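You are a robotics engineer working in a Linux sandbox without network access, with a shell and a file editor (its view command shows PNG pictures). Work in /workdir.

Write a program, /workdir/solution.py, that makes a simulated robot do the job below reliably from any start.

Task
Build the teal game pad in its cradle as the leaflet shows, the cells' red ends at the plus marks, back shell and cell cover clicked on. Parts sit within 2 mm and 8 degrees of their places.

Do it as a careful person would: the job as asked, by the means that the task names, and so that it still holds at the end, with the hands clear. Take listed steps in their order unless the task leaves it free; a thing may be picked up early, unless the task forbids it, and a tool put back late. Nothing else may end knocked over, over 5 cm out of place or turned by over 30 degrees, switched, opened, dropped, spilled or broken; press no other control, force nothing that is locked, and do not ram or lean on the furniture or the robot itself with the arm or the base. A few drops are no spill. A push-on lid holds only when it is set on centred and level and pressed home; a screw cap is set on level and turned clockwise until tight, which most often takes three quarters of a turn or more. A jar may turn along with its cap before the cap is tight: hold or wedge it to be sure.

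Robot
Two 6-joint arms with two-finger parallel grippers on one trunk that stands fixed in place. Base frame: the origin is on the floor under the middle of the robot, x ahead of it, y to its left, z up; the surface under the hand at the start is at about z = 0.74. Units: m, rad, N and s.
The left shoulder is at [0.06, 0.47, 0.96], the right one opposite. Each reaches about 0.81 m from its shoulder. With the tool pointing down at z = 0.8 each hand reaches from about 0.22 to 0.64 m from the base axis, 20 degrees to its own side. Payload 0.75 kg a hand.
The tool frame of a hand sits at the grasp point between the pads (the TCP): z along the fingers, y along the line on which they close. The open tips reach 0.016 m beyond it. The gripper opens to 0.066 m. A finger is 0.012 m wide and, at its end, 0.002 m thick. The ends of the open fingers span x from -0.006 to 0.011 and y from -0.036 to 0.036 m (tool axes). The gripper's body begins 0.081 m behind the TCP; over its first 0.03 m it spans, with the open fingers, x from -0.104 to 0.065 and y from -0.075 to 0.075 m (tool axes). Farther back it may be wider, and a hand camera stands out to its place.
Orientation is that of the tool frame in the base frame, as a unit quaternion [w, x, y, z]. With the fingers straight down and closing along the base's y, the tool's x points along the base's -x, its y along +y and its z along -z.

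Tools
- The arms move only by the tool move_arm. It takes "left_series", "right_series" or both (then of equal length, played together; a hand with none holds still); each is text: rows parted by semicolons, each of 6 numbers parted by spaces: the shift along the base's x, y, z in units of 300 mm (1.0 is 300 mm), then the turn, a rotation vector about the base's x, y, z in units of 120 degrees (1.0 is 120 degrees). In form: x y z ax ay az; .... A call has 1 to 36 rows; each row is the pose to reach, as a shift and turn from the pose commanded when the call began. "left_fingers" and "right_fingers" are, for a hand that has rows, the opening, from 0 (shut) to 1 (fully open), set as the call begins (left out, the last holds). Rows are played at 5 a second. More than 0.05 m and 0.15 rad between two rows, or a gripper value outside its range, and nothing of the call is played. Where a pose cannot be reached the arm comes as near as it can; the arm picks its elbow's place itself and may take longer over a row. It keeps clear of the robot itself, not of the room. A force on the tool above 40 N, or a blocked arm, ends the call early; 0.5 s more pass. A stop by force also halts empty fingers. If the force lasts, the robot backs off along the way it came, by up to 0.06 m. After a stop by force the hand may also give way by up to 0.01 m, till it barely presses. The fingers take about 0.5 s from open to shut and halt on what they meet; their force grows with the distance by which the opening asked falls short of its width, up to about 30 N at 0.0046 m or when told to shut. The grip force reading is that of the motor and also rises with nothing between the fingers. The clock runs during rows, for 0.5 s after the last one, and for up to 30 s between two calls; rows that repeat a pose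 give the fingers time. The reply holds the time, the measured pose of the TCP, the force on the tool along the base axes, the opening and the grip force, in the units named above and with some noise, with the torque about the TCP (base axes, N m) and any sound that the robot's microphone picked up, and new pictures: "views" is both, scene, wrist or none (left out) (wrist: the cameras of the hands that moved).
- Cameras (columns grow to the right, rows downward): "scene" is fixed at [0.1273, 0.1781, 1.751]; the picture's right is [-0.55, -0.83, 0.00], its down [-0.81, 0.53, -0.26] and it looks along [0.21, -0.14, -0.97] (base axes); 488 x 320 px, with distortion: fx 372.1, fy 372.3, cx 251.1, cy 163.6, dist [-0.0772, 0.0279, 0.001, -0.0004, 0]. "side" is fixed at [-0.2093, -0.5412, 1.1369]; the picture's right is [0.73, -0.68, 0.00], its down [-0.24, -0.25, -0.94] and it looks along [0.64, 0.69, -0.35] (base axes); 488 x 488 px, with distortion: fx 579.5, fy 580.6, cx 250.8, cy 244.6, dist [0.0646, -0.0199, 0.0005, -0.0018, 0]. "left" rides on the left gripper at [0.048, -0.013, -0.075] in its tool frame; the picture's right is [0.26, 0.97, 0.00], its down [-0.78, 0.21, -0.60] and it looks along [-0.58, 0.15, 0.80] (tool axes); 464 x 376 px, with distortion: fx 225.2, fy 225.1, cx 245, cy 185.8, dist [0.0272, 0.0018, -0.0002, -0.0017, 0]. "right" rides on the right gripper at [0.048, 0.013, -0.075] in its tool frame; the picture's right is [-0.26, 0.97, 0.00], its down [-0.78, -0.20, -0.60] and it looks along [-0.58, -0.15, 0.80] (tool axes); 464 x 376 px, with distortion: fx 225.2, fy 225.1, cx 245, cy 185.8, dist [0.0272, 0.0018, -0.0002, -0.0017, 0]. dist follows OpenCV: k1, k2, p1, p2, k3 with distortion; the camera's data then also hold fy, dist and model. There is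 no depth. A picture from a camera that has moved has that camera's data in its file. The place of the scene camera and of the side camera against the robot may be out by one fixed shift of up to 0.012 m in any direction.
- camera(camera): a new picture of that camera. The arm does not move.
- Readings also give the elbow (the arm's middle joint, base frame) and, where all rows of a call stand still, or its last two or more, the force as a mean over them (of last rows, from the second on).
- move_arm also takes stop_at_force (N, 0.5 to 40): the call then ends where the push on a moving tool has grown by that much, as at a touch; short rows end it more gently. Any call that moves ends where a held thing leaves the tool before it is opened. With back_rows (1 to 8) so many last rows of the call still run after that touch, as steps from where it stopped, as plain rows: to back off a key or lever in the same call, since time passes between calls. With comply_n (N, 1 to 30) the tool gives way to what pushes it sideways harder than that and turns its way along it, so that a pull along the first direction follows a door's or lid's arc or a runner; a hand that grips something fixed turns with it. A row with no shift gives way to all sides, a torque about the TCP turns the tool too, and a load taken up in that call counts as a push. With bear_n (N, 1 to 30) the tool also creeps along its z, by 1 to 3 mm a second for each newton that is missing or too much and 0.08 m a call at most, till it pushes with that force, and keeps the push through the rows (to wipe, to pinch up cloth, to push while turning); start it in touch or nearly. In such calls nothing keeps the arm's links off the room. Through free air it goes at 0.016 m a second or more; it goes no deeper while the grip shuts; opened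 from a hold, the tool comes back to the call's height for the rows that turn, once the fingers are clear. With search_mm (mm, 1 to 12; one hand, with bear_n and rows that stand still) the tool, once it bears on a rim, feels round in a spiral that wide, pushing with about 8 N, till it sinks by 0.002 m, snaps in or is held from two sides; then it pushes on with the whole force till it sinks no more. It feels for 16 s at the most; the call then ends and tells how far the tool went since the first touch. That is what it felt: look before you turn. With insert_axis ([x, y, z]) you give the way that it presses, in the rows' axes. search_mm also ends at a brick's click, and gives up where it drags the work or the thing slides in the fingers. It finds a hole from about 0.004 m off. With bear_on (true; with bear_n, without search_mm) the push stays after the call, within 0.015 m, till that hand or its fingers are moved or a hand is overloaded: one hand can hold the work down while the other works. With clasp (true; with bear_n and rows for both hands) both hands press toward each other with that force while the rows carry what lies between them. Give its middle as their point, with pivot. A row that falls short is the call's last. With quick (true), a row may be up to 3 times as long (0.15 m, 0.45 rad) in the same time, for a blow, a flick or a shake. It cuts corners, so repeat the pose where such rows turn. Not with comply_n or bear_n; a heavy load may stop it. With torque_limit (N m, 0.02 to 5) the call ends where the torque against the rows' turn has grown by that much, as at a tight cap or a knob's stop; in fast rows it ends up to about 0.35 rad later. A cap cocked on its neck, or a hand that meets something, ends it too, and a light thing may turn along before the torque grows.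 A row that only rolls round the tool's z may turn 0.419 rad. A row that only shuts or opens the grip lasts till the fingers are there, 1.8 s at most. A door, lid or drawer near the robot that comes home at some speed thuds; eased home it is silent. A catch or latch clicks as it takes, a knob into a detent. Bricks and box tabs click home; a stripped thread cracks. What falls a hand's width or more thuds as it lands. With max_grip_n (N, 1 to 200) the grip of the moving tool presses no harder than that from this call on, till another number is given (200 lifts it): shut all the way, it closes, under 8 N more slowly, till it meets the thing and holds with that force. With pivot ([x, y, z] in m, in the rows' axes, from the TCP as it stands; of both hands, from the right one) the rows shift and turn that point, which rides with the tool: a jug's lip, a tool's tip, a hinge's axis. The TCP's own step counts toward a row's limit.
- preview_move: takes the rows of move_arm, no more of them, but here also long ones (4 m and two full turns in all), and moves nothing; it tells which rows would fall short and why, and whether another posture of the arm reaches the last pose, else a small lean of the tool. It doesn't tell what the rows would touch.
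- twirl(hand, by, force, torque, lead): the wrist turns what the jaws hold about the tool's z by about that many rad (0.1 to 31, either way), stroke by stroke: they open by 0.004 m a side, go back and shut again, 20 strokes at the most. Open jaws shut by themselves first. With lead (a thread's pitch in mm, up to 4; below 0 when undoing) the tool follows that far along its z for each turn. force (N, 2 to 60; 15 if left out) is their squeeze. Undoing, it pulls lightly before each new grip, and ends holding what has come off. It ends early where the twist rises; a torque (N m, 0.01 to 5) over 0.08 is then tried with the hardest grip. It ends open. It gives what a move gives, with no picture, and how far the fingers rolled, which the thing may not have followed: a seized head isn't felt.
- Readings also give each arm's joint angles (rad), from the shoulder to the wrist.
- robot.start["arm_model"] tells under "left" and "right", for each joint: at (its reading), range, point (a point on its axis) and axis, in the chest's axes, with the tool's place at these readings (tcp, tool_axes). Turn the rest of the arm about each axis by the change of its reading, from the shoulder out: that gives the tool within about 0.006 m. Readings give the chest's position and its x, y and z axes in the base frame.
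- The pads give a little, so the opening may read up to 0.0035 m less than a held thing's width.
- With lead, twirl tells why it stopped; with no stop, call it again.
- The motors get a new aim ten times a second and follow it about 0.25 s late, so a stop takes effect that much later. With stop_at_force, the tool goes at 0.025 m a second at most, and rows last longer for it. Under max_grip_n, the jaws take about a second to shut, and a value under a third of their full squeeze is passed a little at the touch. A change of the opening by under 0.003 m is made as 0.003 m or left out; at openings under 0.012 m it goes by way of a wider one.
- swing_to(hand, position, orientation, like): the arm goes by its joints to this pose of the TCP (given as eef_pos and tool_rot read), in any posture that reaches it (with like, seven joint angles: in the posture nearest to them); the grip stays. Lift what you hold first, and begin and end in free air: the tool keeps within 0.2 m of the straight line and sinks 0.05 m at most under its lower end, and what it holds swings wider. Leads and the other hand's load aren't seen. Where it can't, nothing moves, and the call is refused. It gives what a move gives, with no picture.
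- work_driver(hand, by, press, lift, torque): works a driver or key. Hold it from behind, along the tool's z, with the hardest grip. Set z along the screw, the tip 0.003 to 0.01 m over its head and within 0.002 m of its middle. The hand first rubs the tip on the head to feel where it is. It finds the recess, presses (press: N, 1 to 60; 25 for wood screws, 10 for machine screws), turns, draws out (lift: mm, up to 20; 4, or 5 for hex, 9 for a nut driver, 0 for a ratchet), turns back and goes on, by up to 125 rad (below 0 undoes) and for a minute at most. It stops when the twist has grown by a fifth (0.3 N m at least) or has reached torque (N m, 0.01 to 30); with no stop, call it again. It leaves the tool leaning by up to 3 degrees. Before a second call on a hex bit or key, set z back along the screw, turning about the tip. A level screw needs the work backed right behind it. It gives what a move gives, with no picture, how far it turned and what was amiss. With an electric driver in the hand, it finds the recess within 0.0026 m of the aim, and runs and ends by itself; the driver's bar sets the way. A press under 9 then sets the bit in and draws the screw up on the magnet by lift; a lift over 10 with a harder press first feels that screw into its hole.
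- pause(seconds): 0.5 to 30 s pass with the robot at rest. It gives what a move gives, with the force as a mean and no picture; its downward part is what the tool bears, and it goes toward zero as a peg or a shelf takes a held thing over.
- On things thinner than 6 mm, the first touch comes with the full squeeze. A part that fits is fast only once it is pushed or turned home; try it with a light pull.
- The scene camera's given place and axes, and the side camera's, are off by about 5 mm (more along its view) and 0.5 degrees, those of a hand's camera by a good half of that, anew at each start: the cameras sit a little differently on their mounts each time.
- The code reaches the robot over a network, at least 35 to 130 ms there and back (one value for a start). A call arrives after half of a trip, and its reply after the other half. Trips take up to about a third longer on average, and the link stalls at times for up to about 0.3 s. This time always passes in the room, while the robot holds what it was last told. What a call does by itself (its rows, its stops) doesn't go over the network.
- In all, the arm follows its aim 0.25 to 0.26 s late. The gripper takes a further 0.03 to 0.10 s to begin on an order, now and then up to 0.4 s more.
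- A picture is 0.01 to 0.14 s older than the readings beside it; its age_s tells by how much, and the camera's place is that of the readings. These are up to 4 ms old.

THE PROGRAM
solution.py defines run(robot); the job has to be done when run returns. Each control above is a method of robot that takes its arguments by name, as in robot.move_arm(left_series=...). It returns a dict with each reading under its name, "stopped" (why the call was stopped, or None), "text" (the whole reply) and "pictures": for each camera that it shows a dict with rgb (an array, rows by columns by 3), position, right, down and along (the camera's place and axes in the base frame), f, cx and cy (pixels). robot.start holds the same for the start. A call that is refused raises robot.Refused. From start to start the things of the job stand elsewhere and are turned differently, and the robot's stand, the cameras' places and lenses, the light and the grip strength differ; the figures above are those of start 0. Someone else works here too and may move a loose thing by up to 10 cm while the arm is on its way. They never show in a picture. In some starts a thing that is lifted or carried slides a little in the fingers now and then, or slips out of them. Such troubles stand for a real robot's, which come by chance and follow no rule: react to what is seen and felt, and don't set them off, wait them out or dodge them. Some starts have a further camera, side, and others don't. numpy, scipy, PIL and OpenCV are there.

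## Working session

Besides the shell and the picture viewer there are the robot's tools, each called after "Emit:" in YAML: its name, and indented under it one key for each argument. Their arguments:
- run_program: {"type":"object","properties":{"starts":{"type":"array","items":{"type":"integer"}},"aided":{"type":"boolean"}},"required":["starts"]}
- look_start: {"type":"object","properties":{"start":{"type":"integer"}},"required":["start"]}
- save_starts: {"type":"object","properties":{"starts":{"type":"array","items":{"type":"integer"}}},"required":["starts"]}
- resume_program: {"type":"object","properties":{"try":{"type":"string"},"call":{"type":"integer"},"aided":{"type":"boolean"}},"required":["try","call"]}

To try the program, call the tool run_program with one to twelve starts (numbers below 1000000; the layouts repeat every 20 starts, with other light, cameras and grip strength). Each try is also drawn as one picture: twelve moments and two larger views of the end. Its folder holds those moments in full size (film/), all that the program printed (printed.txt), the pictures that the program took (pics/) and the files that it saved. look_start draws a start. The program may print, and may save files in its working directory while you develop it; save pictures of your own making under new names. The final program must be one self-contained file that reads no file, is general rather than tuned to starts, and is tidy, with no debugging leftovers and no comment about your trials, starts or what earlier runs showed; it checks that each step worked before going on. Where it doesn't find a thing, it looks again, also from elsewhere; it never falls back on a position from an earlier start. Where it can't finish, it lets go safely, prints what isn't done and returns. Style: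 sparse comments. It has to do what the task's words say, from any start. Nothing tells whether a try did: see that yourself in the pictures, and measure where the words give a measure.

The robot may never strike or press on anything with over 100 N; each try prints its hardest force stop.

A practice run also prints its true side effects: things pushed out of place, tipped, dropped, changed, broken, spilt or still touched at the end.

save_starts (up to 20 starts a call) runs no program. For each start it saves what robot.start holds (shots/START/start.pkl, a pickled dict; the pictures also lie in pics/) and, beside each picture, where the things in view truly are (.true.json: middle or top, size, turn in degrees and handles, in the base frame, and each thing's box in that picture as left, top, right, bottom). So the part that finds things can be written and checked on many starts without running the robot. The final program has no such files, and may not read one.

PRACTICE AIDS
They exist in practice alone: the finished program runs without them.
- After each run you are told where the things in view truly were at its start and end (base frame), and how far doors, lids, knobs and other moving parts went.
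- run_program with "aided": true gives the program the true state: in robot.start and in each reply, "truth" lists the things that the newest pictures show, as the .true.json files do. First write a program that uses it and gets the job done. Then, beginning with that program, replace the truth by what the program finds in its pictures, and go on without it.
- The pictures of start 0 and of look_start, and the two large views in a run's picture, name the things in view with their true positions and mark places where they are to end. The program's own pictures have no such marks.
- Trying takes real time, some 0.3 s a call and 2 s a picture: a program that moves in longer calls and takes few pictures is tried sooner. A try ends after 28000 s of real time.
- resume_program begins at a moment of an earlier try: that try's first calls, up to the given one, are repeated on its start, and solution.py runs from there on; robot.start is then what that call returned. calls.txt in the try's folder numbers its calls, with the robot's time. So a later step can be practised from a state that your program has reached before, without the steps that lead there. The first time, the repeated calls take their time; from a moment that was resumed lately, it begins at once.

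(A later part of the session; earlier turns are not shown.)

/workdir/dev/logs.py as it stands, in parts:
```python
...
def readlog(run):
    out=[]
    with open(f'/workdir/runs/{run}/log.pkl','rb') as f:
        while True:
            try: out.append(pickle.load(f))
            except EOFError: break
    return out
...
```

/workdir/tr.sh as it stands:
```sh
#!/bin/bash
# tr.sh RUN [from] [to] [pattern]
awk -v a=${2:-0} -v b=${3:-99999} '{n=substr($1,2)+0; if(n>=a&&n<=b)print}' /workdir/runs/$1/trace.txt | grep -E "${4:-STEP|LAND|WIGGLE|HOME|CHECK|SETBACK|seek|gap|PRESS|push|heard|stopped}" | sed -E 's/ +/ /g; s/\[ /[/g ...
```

View /workdir/tmp/c.png

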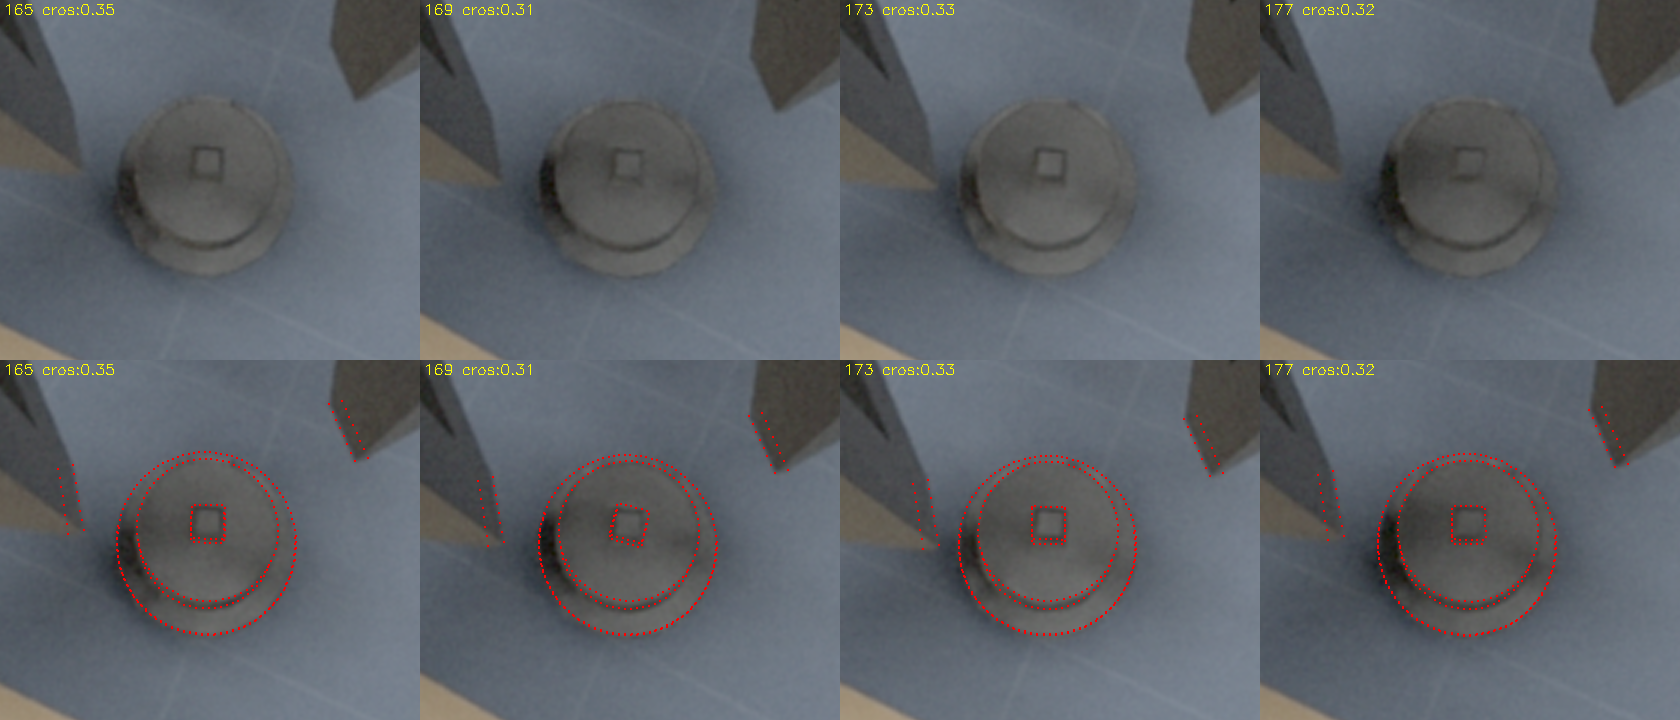

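View /workdir/tmp/a.png

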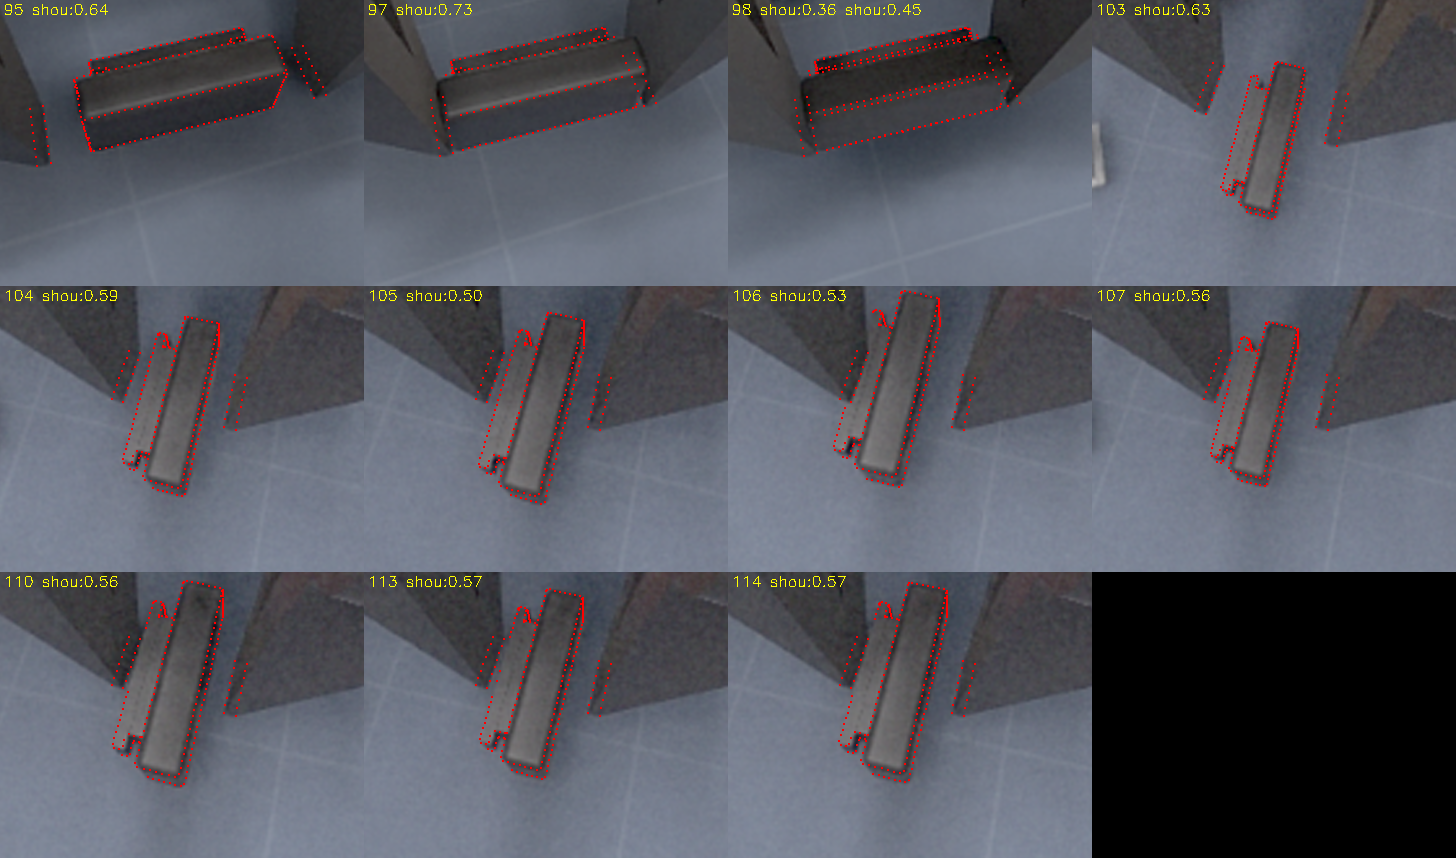

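```bash
cd /workdir && for s in 42 104 105; do echo == $s; W=140 ./tr.sh 020_start$s 0 9999 '(LAND|WIGGLE|HOME|CHECK|STEP) (motor|cross)|SETBACK' | head -44; done
```

```text
== 42
[212] STEP cross key right 3.3 seat lean 18.34 18.09 [531.42 -215. 748.98] width 25.6 True
[223] LAND cross key [0.12 0.83 5.21 -0.04 0.01 -0.07] [5.14 -1.49 -0.3]
[224] HOME cross key [0.41 0.84 3.92 0.12 -0.09 0.] [-5.14 0.42 6.]
[229] LAND cross key [-1.08 0.9 3.95 0.01 0.39 -0.01] [-5.14 -0.5 3.1]
[230] HOME cross key [0.99 0.92 3.93 0.3 0.07 -0.07] [-10.95 -0.53 6.8]
[235] LAND cross key [-0.36 0.64 3.87 0.28 0.06 -0.2] [4.75 0.03 6.4]
[236] HOME cross key [0.89 0.15 3.89 0.23 -0.24 0.03] [-10.23 0.63 5.2]
[241] LAND cross key [-1.15 -0.63 4.07 -0.36 0.05 0.19] [-1.22 -0.27 3.2]
[242] HOME cross key [0.76 0.39 3.91 0.23 -0.07 0.05] [-5.25 -1.13 8.]
[247] LAND cross key [-0.59 -0.46 3.93 -0.31 -0.16 0.35] [-1.16 -0.35 3.7]
[248] HOME cross key [0.5 -0.19 3.93 0.16 -0.08 0.06] [-3.83 -0.02 8.8]
[253] LAND cross key [-0.3 -0.51 4.02 -0.13 -0.08 0.05] [-1.84 -0.02 2.8]
[254] HOME cross key [1.68 0.59 3.94 0.42 -0.17 -0.16] [-4.14 -0.43 5.2]
[254] SETBACK the cross key does not go in
[259] STEP cross key right 3.32 seat lean 18.0 18.17 [347.24 -149.31 749.4] width 25.6 True
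[260] STEP cross key right 3.29 seat lean 17.95 18.17 [340.82 -148.71 749.15] width 25.6 True
[271] LAND cross key [0.84 -0.47 5. -0.14 0.02 -0.11] [-8.99 0.11 1.4]
[272] HOME cross key [-0. 0.49 -0.04 -0.54 0.35 0.16] [1.93 -0.84 1.]
[274] CHECK cross key 0.72 159 [-0.03 -0.06 -1.2 2.04 -0.24 -0.2]
[274] STEP motor left 0.91 seat lean 12.16 11.91 [317.44 -84. 751.55] width 13.6 True
[294] LAND motor [-0.17 0.47 4.71 0.21 -0.21 0.14] [0.51 0.17 5.3]
[295] HOME motor [0.1 0.39 3.85 -0.13 -0.63 0.24] [-5.64 -0.45 4.9]
[300] LAND motor [0.22 0.3 4.31 0.41 -0.06 -0.53] [-0.63 0.12 2.]
[301] HOME motor [0.64 0.1 2.68 -0.33 -0.15 0.21] [0.65 0.94 8.3]
[306] LAND motor [0.94 -0.22 4.06 -0.53 -0.35 -0.01] [2.18 -0.26 2.6]
[307] HOME motor [1.19 0.59 1.82 0.02 -0.35 0.12] [-7.82 -0.97 3.1]
[309] CHECK motor 0.77 42 [-0.24 -0.03 -0.07 0.04 -0.81 -0.]
[309] STEP motor right 1.31 seat lean 17.92 18.01 [398.06 -158.88 752.09] width 13.6 True
[321] LAND motor [-0.85 -0.59 4.76 -0.5 -0.07 0.2] [-0.71 -0.12 0.7]
[322] HOME motor [0.5 0.09 4.48 0.27 0.1 -0.06] [-1.22 -0.46 5.8]
[327] LAND motor [0.43 0.81 5.56 0.61 -0.08 -0.58] [1.11 -0.74 5.1]
[328] WIGGLE motor [0.05 0.58 5.18 0.22 -0.1 0.38] [1.58 0.8 -0.9]
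[329] HOME motor [2.86 -1.27 3.93 0.37 -0.47 0.26] [-6.97 -1.34 4.5]
[334] LAND motor [0.45 0.34 5.47 -0.05 -0.09 0.08] [3.23 1.38 -2.4]
[335] WIGGLE motor [-1.04 -1.31 5.89 0.05 0.02 0.22] [5.93 -0.47 -1.1]
[336] HOME motor [0.54 0.34 5.8 0.29 -0.1 0.08] [-7.12 0.72 1.]
[341] LAND motor [0.11 0.48 4.81 -0.06 -0.06 -0.34] [-3.97 -0.3 4.9]
[342] HOME motor [0.63 0.63 5.34 0.26 -0.49 -0.73] [0.63 -0.37 6.4]
[347] LAND motor [0.23 0.55 5.04 0.07 -0.11 -0.17] [10.79 -0.97 -3.1]
[348] HOME motor [0.72 0.66 5.43 0.43 -0.58 -0.53] [-8.24 1.18 4.2]
[353] LAND motor [0.1 0.39 4.79 -0.33 0.03 -0.] [-0.72 -0.54 4.3]
[354] HOME motor [0.98 0.6 3.42 0.54 -0.29 -0.35] [6.2 -0.9 9.8]
[354] SETBACK the motor does not go in
[359] STEP motor right 1.51 seat lean 18.0 17.96 [350.21 -147.93 751.95] width 13.6 True
== 104
[86] STEP cross key right 1.46 seat lean 6.17 6.14 [458.89 -331.88 747.09] width 25.6 True
[109] LAND cross key [-0.73 0.05 6.22 0.14 0.07 17.08] [-7.35 -0.71 1.5]
[110] WIGGLE cross key [2.32 2.59 5.36 -0.07 0.47 -7.5] [-2.83 -0.14 1.8]
[111] HOME cross key [2.14 3.04 5.33 0.71 -0.12 -13.82] [9.9 1.7 5.5]
[116] LAND cross key [0.28 0.3 5.03 0.14 0.49 -41.55] [-10.75 0.28 1.3]
[117] HOME cross key [2.27 0.23 5.44 1.03 -0.56 39.4] [-12.09 0.92 5.4]
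[122] LAND cross key [-0.58 0.03 2.6 -0.42 0.02 -27.06] [0.92 -1.34 2.7]
[123] HOME cross key [-0.33 -0.27 1.63 -0.12 -0.31 -24.69] [-7.14 -1.2 3.8]
[125] SETBACK the right arm stopped: stopped in row 4 (right hand): the held thing left the tool; the commanded pose is now the measured one
[125] STEP cross key right 2.57 seat lean 6.08 6.04 [475.77 -54.43 758.69] width 25.6 True
[128] STEP cross key right 2.35 seat lean 5.9 6.04 [474.82 -55.64 758.1] width 25.6 True
[151] LAND cross key [0.01 -0.4 7.02 0.38 -0.48 -14.41] [7.57 -1.2 -2.2]
[152] WIGGLE cross key [1.15 1.1 6.55 0.17 -0.2 33.93] [-8.41 -0.07 -1.5]
[153] HOME cross key [2.17 0.09 6.1 -0.06 -0.42 -15.9] [11.46 -0.14 -2.6]
[158] LAND cross key [-0.76 -0.77 4.69 0.32 -0.2 -8.35] [1.84 -0.28 5.1]
[159] HOME cross key [-0.26 0.13 0.73 0.26 -0.05 18.98] [-7.5 0.43 1.6]
[161] CHECK cross key 0.67 200 [0.01 0.09 -0.55 1.35 0.57 -0.91]
[161] STEP motor left 0.65 seat lean 11.97 11.98 [305.98 111.28 751.21] width 13.6 True
[173] LAND motor [-0.58 0.4 4.6 0. 0.12 -0.04] [1.63 0.05 4.8]
[174] HOME motor [0.37 -0.05 3.19 -0.24 -0.24 0.44] [-1.25 1.71 10.1]
[179] LAND motor [-0.1 -0.2 4.04 0.4 0.42 -0.21] [-5.45 -0.71 0.6]
[180] HOME motor [-0.26 -0.2 3.17 0.27 -0.12 0.15] [2.42 1.24 6.4]
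[185] LAND motor [-0.2 -0.56 5.02 -0.06 0.04 0.09] [-3.19 -0.32 1.9]
[186] HOME motor [-0.12 -0.37 3.34 -0.24 -0.04 0.65] [-9.35 -1.02 4.8]
[191] LAND motor [-0.02 -0.52 3.91 0.26 -0.04 -0.1] [6.16 0.42 -1.7]
[192] HOME motor [0.02 -0.49 3.58 0.02 -0.23 -0.01] [-1.27 0.58 6.7]
[197] LAND motor [0.31 -0.43 4.5 0.01 0.08 0.21] [4.74 0.16 1.]
[198] HOME motor [0. -0.51 3.48 0.03 -0.02 0.43] [2.48 0.32 9.2]
[203] LAND motor [0.38 -0.34 4.94 0.17 -0.04 -0.11] [-2.97 0.32 0.9]
[204] HOME motor [-0.05 -0.45 3.43 0.22 0. 0.08] [0.99 -0.01 5.7]
[204] SETBACK the motor does not go in
[209] STEP motor left 0.75 seat lean 6.0 6.28 [335.07 149.4 751.95] width 13.6 True
[220] LAND motor [-1.28 -0.54 3.89 0.35 0.02 -0.05] [-10.69 -0.27 0.]
[221] HOME motor [3.52 -0.54 0.79 -0.26 -0.4 0.21] [5.02 -0.18 5.8]
[223] CHECK motor 0.31 55 [-0.04 0.66 -0.78 -4.49 -0.37 -0.]
[224] CHECK motor 0.12 43 [0.04 0.09 -0.09 -0.56 0.22 -0.]
[225] CHECK motor 0.17 44 [-0.02 0.33 -0.11 -2.2 -0.14 -0.]
[225] SETBACK the motor does not sit right
[225] STEP motor right 5.92 relay lean 5.84 6.0 [404.62 -199.78 751.16] width 13.6 True
[236] STEP motor left 0.87 seat lean 12.0 12.28 [308.26 41.95 751.95] width 13.6 True
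[257] LAND motor [4.16 1.33 16.35 -0.8 -0.92 0.08] [-8.62 0.61 14.4]
[258] WIGGLE motor [1.39 1.7 16.6 -2.07 -0.96 -0.15] [0.92 0.19 3.6]
[259] HOME motor [0.6 3.9 10.96 -3.64 -0.31 0.18] [-9.45 1.05 14.3]
[264] LAND motor [4.01 0.11 10.33 -1.01 -0.89 0.26] [7.81 1.25 16.3]
== 105
[92] STEP cross key right 1.48 seat lean 5.58 6.11 [433.14 -171.27 746.88] width 25.6 True
[108] LAND cross key [-0.14 0.08 3.88 0.03 -0.14 -6.35] [10.82 -0.31 0.9]
[109] HOME cross key [-0.11 0.07 0.76 0.35 -0.01 -9.77] [-9.96 0.87 3.8]
[111] CHECK cross key 0.68 195 [-0.03 0.06 -0.78 1.17 -0.08 1.45]
[111] STEP motor left 1.52 seat lean 18.08 17.98 [358.39 -83.58 750.65] width 13.6 True
[131] LAND motor [0.62 -0.4 4.48 0.16 0.1 0.26] [-3.61 -0.44 1.7]
[132] HOME motor [2.21 -0.85 3.94 -0.27 -0.12 0.38] [2.28 0.81 10.3]
[137] LAND motor [1.36 -1.31 4.86 -0.27 0.08 0.01] [-0.91 0.51 1.5]
[138] HOME motor [2.08 -0.92 3.71 -0.35 -0.41 0.37] [-3.97 -0.5 8.2]
[143] LAND motor [-0.02 0.35 5.81 -0.08 -0.13 -0.05] [2.05 -0.1 0.8]
[144] WIGGLE motor [2.31 0.38 3.94 0.06 0.05 -0.02] [-1.28 -0.4 -0.1]
[145] HOME motor [3.47 0.25 3.28 -0.67 -0.15 0.29] [5.11 1.19 9.4]
[150] LAND motor [-1.16 0.32 2.9 0.12 0.01 0.14] [1.84 0.11 1.8]
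[151] HOME motor [0.24 0.18 2.81 -0.04 -0.19 0.27] [-11.47 -0.95 5.5]
[156] LAND motor [-1.71 -1.01 3.41 -0.15 0.29 -0.13] [-1.47 1.23 5.2]
[157] HOME motor [0.2 -0.54 1.9 0.16 0.14 -0.2] [-11.82 -0.31 6.4]
[159] CHECK motor 0.91 54 [0.11 -0.18 1.03 0.34 1.22 -0.]
[159] STEP motor right 0.35 seat lean 6.11 5.9 [512.18 -174.1 751.36] width 13.6 True
[183] LAND motor [-1.65 -0.75 3.47 -0.3 0.05 0.05] [-1.23 0.88 3.7]
[184] HOME motor [0.73 0.75 2.4 0.21 -0.08 -0.01] [-7.82 -0.89 6.1]
[186] CHECK motor 0.69 65 [0.16 -0.01 0.74 0.44 0.98 0.]
[272] SETBACK the square pad does not sit right
[299] SETBACK the square pad does not sit right
[302] SETBACK the square pad cannot be reached
[305] SETBACK the square pad cannot be reached
```

```bash
cd /workdir && W=140 ./tr.sh 020_start409 0 9999 '(LAND|WIGGLE|HOME|CHECK|STEP) (shoul)|SETBACK' | head -44; ls runs/020_start42/states | sort -n | tr '\n' ' '; ls runs/020_start104/states | sort -n | tr '\n' ' '; ls runs/020_start105/states | sort -n | tr '\n' ' '
```

```text
[48] STEP shoulder key left 3.32 seat lean 0.39 0.06 [344.39 163.53 745.58] width 6.9 True
[60] LAND shoulder key [-0.05 -0.13 9.04 0.12 -0.25 0.19] [1.13 -0.12 0.7]
[61] HOME shoulder key [0.85 -0.08 8.35 -0.56 -0.14 0.51] [-5.97 0.04 13.3]
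[66] LAND shoulder key [-0.35 0.29 8.68 0.01 -0.19 0.42] [-0.74 0.43 1.3]
[67] HOME shoulder key [4.23 0.1 8.42 -0.62 -0.63 0.37] [-6.53 0.1 11.]
[72] LAND shoulder key [-0.13 -0.05 8.05 -0.14 0.12 0.19] [-5.98 -0.1 1.6]
[73] HOME shoulder key [1.44 -0.13 8.11 -0.22 -0.31 0.01] [-5.29 1.11 13.8]
[78] LAND shoulder key [-0.64 -0.12 8.06 0.17 -0.06 0.02] [0.49 -0.12 6.8]
[79] HOME shoulder key [0.95 -0.13 8.12 -0.14 -0.3 0.08] [-5.75 0.09 15.5]
[84] LAND shoulder key [0.78 -0.8 8.63 0. -0.13 -0.07] [-5.02 0.3 1.5]
[85] HOME shoulder key [1.11 -1. -0.93 -0.22 0.07 -0.49] [0.62 -0.92 2.1]
[87] CHECK shoulder key 0.66 123 [0.25 -0.09 0.57 -3.07 1.01 0.21]
[87] STEP shoulder key right 8.1 relay lean 5.52 6.0 [332.21 -181.54 746.31] width 31.7 True
[98] STEP shoulder key left 4.97 seat lean 0.0 0.18 [350.89 3.72 747.1] width 6.9 True
[115] LAND shoulder key [0.23 -0.57 10.13 -0.3 -0.16 0.12] [-9.49 0.67 2.]
[116] WIGGLE shoulder key [0.09 0.07 6.14 -0.24 0.14 0.17] [-4.23 -0.65 0.5]
[117] HOME shoulder key [0.02 0.26 0.98 -0.26 -0.4 0.18] [2.97 0.06 8.5]
[119] CHECK shoulder key 0.77 131 [-0.35 -0.34 0.02 -1.31 -1.4 0.07]
[136] SETBACK the square pad does not sit right
[152] SETBACK the square pad does not sit right
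[172] SETBACK the square pad does not sit right
[181] SETBACK the left arm stopped: stopped in row 4 (left hand): the held thing left the tool; the commanded pose is now the measured one
49.pkl 64.pkl 76.pkl 92.pkl 108.pkl 134.pkl 145.pkl 161.pkl 184.pkl 212.pkl 254.pkl 260.pkl 274.pkl 309.pkl 354.pkl 378.pkl 381.pkl 409.pkl 425.pkl 436.pkl 460.pkl 463.pkl 490.pkl 517.pkl 535.pkl 562.pkl 49.pkl 70.pkl 86.pkl 125.pkl 128.pkl 161.pkl 204.pkl 225.pkl 236.pkl 294.pkl 52.pkl 77.pkl 92.pkl 111.pkl 159.pkl 186.pkl 200.pkl 219.pkl 244.pkl 272.pkl 299.pkl 302.pkl 305.pkl 
```

```bash
cd /workdir && ls runs/020_start307 runs/020_start307/film; cat runs/020_start307/printed.txt | head; W=140 ./tr.sh 020_start307 55 92 'base|held|CHECK|HOME|LAND'
```

```text
runs/020_start307:
calls.txt
film
film.png
log.pkl
pics
printed.txt
solution.py
states
trace.txt

runs/020_start307/film:
00_0s.png
01_26s.png
02_54s.png
03_78s.png
04_106s.png
05_139s.png
06_199s.png
07_250s.png
08_318s.png
09_398s.png
10_467s.png
11_552s.png
shoulder key: the grip on the shoulder key failed
shoulder key: the shoulder key cannot be reached
shoulder key: the shoulder key cannot be reached
shoulder key: the shoulder key cannot be reached
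shoulder key: the shoulder key cannot be reached
Not done: shoulder key, square pad, square pad, narrow pad, board, cell, cell, back shell, cover
real 548 cpu 88 sim 550.7
[56] held 0.45 56 [-0.47 0.13 0.04 -0.03 -0.08 -0.]
[57] held 0.51 56 [0.07 0.19 0.05 0.07 -0.16 0.01]
[57] base 0.77 492 [-0.75 -0.58 0.86 -0.2 0.16 -0.14]
[58] held 0.56 55 [-0.12 0.05 0.01 0.11 -0.12 0.01]
[58] base 0.75 465 [0.19 0.1 -0.15 0.05 -0.06 -0.04]
[59] held 0.61 55 [-0.03 -0.02 0.04 0.03 0. 0.]
[59] base 0.73 450 [-0.41 0.21 0.04 0.01 0. 0.01]
[60] held 0.7 55 [0.01 -0.02 0.04 0. -0.05 0.]
[60] base 0.73 440 [-0.01 -0.2 0.04 -0. -0.01 -0.03]
[61] held 0.65 39 [-0.02 0.02 0. -0.01 0.16 -0.]
[61] base 0.72 442 [-0.01 -0.18 -0.06 0. -0. -0.03]
[61] LAND motor [-0.36 -0.4 4.14 -0.35 -0.25 0.14] [1.94 1.44 3.4]
[62] held 0.64 42 [0.01 0.02 0.07 0. 0.06 0.]
[62] base 0.73 434 [0.41 -0.39 -0.01 -0.02 0.01 -0.2]
[62] HOME motor [0.04 -0.2 3.32 -0.34 -0.24 -0.21] [-10.95 0.45 5.7]
[63] held 0.69 53 [-0.1 0.03 0.04 -0.1 -0.37 -0.01]
[63] base 0.28 478 [0.33 0.27 0.27 0.19 -0.06 -0.23]
[64] held 0.7 53 [-0.06 0.05 0.01 -0.05 -0.01 -0.01]
[64] base 0.32 470 [-0.42 -0.02 0.17 0.2 -0.05 -0.02]
[65] held 0.64 54 [-0.08 -0.04 0.01 -0.04 -0.16 -0.]
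[65] base 0.35 443 [0.7 0.3 0.27 0.18 -0.04 -0.22]
[66] held 0.69 53 [-0.04 -0.01 0.03 -0.04 -0.1 -0.]
[66] base 0.73 436 [0.22 0.16 2.9 0.43 0.06 0.18]
[67] held 0.67 53 [-0.02 0.01 0.04 0. -0.02 0.]
[67] base 0.73 440 [0.36 0.71 0.48 -0.34 -0.12 0.]
[67] LAND motor [-0.41 -0.13 3.72 0.66 0.26 0.01] [-8. -0.47 0.1]
[68] held 0.7 30 [0.03 -0.05 0.02 -0.04 -0.03 -0.01]
[68] base 0.56 439 [0.32 -0.6 -1.15 -0.36 -0. -0.18]
[68] HOME motor [-0.68 -0.33 0.65 0.28 0.34 0.11] [4.17 -0.3 9.]
[70] base 0.64 494 [-0.44 0.2 0.58 0.11 -0.05 -0.21]
[70] CHECK motor 0.67 41 [-0.1 -0.09 0.53 0.4 -0.83 -0.]
[77] held 0.55 63 [0.3 -0.39 0.1 -0.02 0.57 -0.]
[78] held 0.59 61 [0.01 0.1 -0. 0.14 -0.28 0.01]
[78] base 0.63 428 [0.49 0.63 -1.27 0.27 -0.03 0.08]
[79] held 0.64 60 [0.04 -0.07 -0.06 0.18 -0.18 0.02]
[79] base 0.61 393 [-0.2 -0. -0.41 -0.02 0.07 -0.04]
[80] held 0.67 61 [-0.01 -0.06 -0.06 0.13 -0.16 0.01]
[80] base 0.59 387 [0.32 -0.27 0.03 -0.06 -0.01 0.08]
[81] held 0.65 61 [-0.1 -0.04 -0.05 0.1 -0.39 0.01]
[81] base 0.57 396 [-0.16 0.11 0.21 -0.03 0. -0.01]
[82] held 0.68 54 [-0.07 0.08 -0.06 -0.17 -0.24 -0.02]
[82] base 0.63 381 [-0.04 -0.16 -0.44 0.15 -0.02 0.09]
[82] LAND motor [-0.7 -0.03 3.99 -0.39 0.04 -0.24] [3.53 0.62 1.9]
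[83] held 0.63 46 [-0.04 -0.02 -0.04 -0.06 -0.2 -0.01]
[83] base 0.71 386 [-0.11 0.35 -0.44 0.11 0.07 0.3]
[83] HOME motor [-0.61 -0.24 2.92 -0.26 0.12 -0.6] [-2.91 0.59 5.3]
[84] held 0.6 60 [0.08 0.08 -0.03 -0.06 0.14 -0.01]
[84] base 0.22 396 [-0.41 -0.51 -0.34 -0.24 0.01 -0.09]
[85] held 0.63 61 [0.04 0.02 -0.04 -0.02 0.04 -0.]
[85] base 0.23 388 [0.41 -0.1 0.6 -0.36 0.01 0.01]
[86] held 0.63 61 [-0.01 -0.01 -0.02 -0.08 -0.04 -0.01]
[86] base 0.24 379 [0.49 0.01 0.44 -0.33 -0. 0.13]
[87] held 0.62 61 [0. 0.01 -0.05 -0.07 -0.02 -0.01]
[87] base 0.52 372 [-0.08 -0.54 2.4 -0.61 0.02 0.26]
[88] held 0.64 51 [-0.02 0.03 -0.04 -0.06 -0.1 -0.01]
[88] base 0.58 380 [-0.21 0.06 -0.01 0.34 -0.08 -0.11]
[88] LAND motor [-0.44 0.13 4.58 -0.47 0.05 0.01] [-10.63 1.4 0.6]
[89] held 0.65 43 [-0.02 -0.01 -0.04 -0. -0.13 -0.]
[89] base 0.44 383 [-0.69 0.12 -0.2 0.03 0.09 0.08]
[89] HOME motor [0.13 -0.62 -0.15 -0.47 -0.12 -0.11] [1.7 -0.26 4.2]
[91] base 0.74 457 [0.39 0.46 -3.16 0.1 0.07 0.14]
[91] CHECK motor 0.58 64 [0.31 0.03 0.63 0.74 1.97 0.]
```

```bash
cd /workdir && python dev/show.py 020_start307 "[60,61,62,63,68,70,83,89,91]" "s=3.4,half=(80,60),cols=3,gam=.6"
```

```text
(no output)
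```

View /workdir/tmp/a.png

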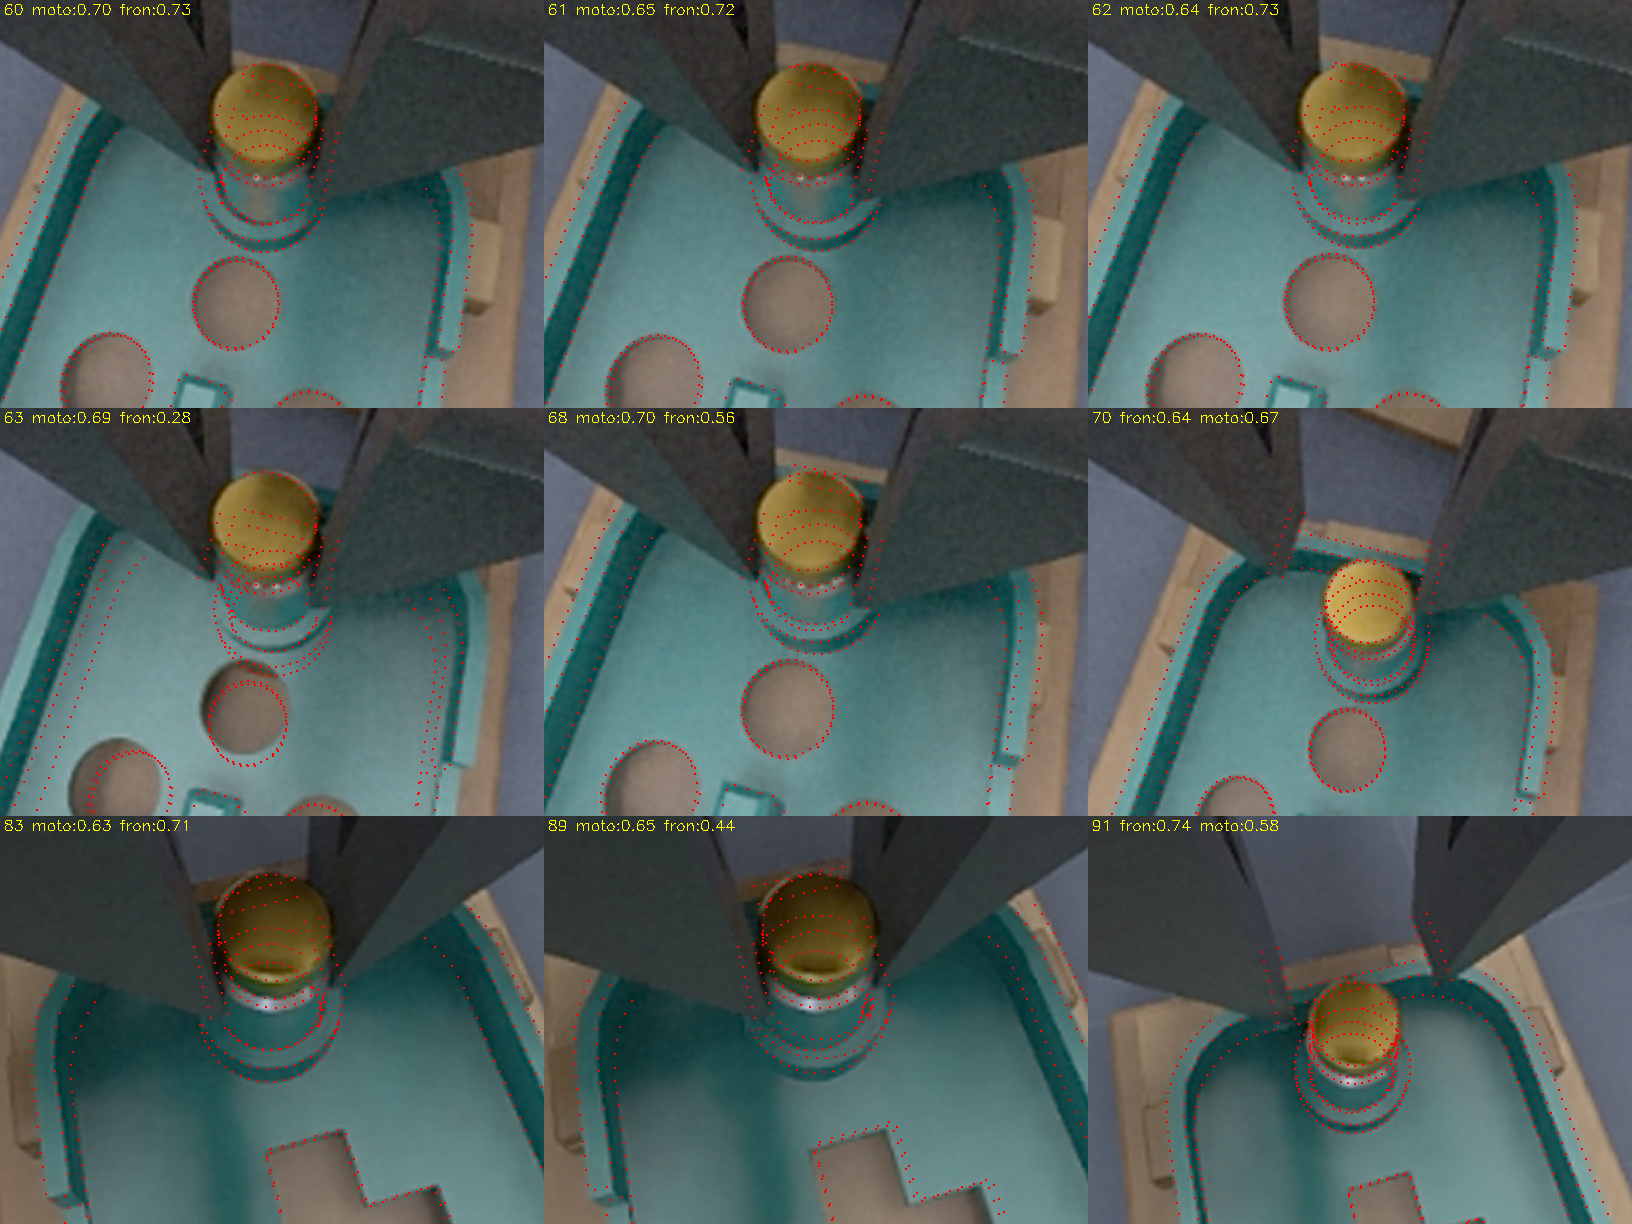

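```bash
cd /workdir && grep -H "left the" runs/01[1-9]*/trace.txt runs/020*/trace.txt | cut -c1-170; grep -c " gap " runs/01[1-9]*/trace.txt runs/020*/trace.txt | tr '\n' ' '; W=200 ./tr.sh 020_start104 121 128 . ; sed -n 123,127p runs/020_start104/calls.txt | cut -c1-200
```

```text
runs/020_start104/trace.txt:[125] {'stopped': 'stopped in row 4 (right hand): the held thing left the tool; the commanded pose is now the measured one', 'stopped in row 4
runs/020_start104/trace.txt:[125] stopped stopped in row 4 (right hand): the held thing left the tool; the commanded pose is now the measured one []
runs/020_start104/trace.txt:[125] SETBACK the right arm stopped: stopped in row 4 (right hand): the held thing left the tool; the commanded pose is now the measured one
runs/020_start409/trace.txt:[181] {'stopped': 'stopped in row 4 (left hand): the held thing left the tool; the commanded pose is now the measured one', 'stopped in row 4 
runs/020_start409/trace.txt:[181] stopped stopped in row 4 (left hand): the held thing left the tool; the commanded pose is now the measured one []
runs/020_start409/trace.txt:[181] SETBACK the left arm stopped: stopped in row 4 (left hand): the held thing left the tool; the commanded pose is now the measured one
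runs/013_start46/trace.txt:5 runs/014_start112/trace.txt:1 runs/014_start118/trace.txt:0 runs/014_start201/trace.txt:6 runs/014_start212/trace.txt:6 runs/014_start218/trace.txt:6 runs/014_start41/trace.txt:1 runs/015_start212/trace.txt:1 runs/016_start212/trace.txt:0 runs/017_start212/trace.txt:0 runs/018_start212/trace.txt:0 runs/019_start212/trace.txt:0 runs/020_start104/trace.txt:8 runs/020_start105/trace.txt:10 runs/020_start307/trace.txt:6 runs/020_start409/trace.txt:7 runs/020_start42/trace.txt:18 runs/020_start43/trace.txt:6 [121] held 0.51 185 [-0.04 -0.06 0.11 0.45 0.04 -5.61]
[121] base 0.7 479 [-0.5 0.22 0.05 -0.07 0. -0.01]
[121] ERR cross key [1.48 -0.41 12.66 0.46 -0.15 5.1] [-5.66 0.71 0.3]
[122] held 0.52 185 [-0.07 -0.05 0. -2.55 -0.25 27.69]
[122] base 0.7 473 [0.04 -0.72 0.01 0.07 -0.08 0.02]
[122] LAND cross key [-0.58 0.03 2.6 -0.42 0.02 -27.06] [0.92 -1.34 2.7]
[123] held 0.5 193 [1. -0.12 0.32 -2.21 -0.32 23.44]
[123] base 0.71 484 [0.8 0.23 -0.31 -0.11 -0.04 0.4]
[123] HOME cross key [-0.33 -0.27 1.63 -0.12 -0.31 -24.69] [-7.14 -1.2 3.8]
[125] {'stopped': 'stopped in row 4 (right hand): the held thing left the tool; the commanded pose is now the measured one', 'stopped in row 4 (right hand)': 'the held thing left the tool; the command
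[125] stopped stopped in row 4 (right hand): the held thing left the tool; the commanded pose is now the measured one []
[125] SETBACK the right arm stopped: stopped in row 4 (right hand): the held thing left the tool; the commanded pose is now the measured one
[125] STEP cross key right 2.57 seat lean 6.08 6.04 [475.77 -54.43 758.69] width 25.6 True
[128] see 0.48 259 [-0.95 -1.22 -0.59 -0.17 0.08 23.64]
[128] STEP cross key right 2.35 seat lean 5.9 6.04 [474.82 -55.64 758.1] width 25.6 True
123 371.6 s move_arm
124 373.4 s move_arm
125 375.1 s move_arm
126 377.2 s move_arm
127 378.0 s swing_to
```

```bash
cd /workdir && cat > dev/t50.py <<'E'
exec(open('/workdir/dev/logs.py').read())
import collections
S=collections.defaultdict(list)
for run in sorted(os.listdir('runs')):
    if not run.startswith('020'): continue
    L=readlog(run)
    for l in L:
        if l['what']=='sight': S[l['kind']].append(l['support'])
    for l in L:
        if l['what']=='call' and l['reply'].get('stopped'):
            c=l['call']
            for m in L:
                if m['what']=='call' and c-2<=m['call']<=c:
                    side='left' if 'left_series' in m['args'] else 'right'
                    print(run,m['call'],m['name'],side,m['args'].get(side+'_fingers',-1)*66,m['reply'][side+'_finger_gap'],m['reply'][side+'_grasp_force'],m['reply']['clock'],m['reply']['stopped'])
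for k,v in S.items(): print(k,len(v),np.percentile(v,[1,5,10,25,50,90]).round(2))
E
python dev/t50.py; python dev/show.py 020_start104 "[108,109,110,116,122,123,125,127]" "s=3,half=(70,60),cols=4,gam=.45,plain=True"
```

```text
Traceback (most recent call last):
  File "/workdir/dev/t50.py", line 4, in <module>
    for run in sorted(os.listdir('runs')):
                      ^^
NameError: name 'os' is not defined. Did you forget to import 'os'?
```

```bash
cd /workdir && sed -i 's/^import collections/import collections,os/' dev/t50.py && python dev/t50.py
```

```text
020_start104 123 move_arm right -66 0.0246 17.4 371.6 None
020_start104 124 move_arm right 29.6 0.0324 18.9 373.4 None
020_start104 125 move_arm right -66 0.0298 0.1 375.1 stopped in row 4 (right hand): the held thing left the tool; the commanded pose is now the measured one
020_start409 179 move_arm left 53.0 0.0542 0.4 503.4 None
020_start409 180 move_arm left 0.0 0.0414 8.3 506.4 None
020_start409 181 move_arm left -66 0.0277 0.1 507.9 stopped in row 4 (left hand): the held thing left the tool; the commanded pose is now the measured one
menu key 142 [0.39 0.46 0.5  0.61 0.73 0.84]
front shell 641 [0.08 0.11 0.18 0.58 0.69 0.76]
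cross key 181 [0.09 0.1  0.11 0.3  0.46 0.64]
motor 346 [0.31 0.43 0.45 0.54 0.65 0.76]
shoulder key 217 [0.31 0.47 0.5  0.55 0.61 0.74]
square pad 98 [0.74 0.8  0.81 0.84 0.89 0.92]
pink key 25 [0.48 0.49 0.51 0.55 0.65 0.72]
orange key 38 [0.54 0.57 0.59 0.63 0.65 0.72]
purple key 49 [0.46 0.48 0.5  0.53 0.59 0.7 ]
white key 39 [0.49 0.52 0.58 0.7  0.76 0.8 ]
```

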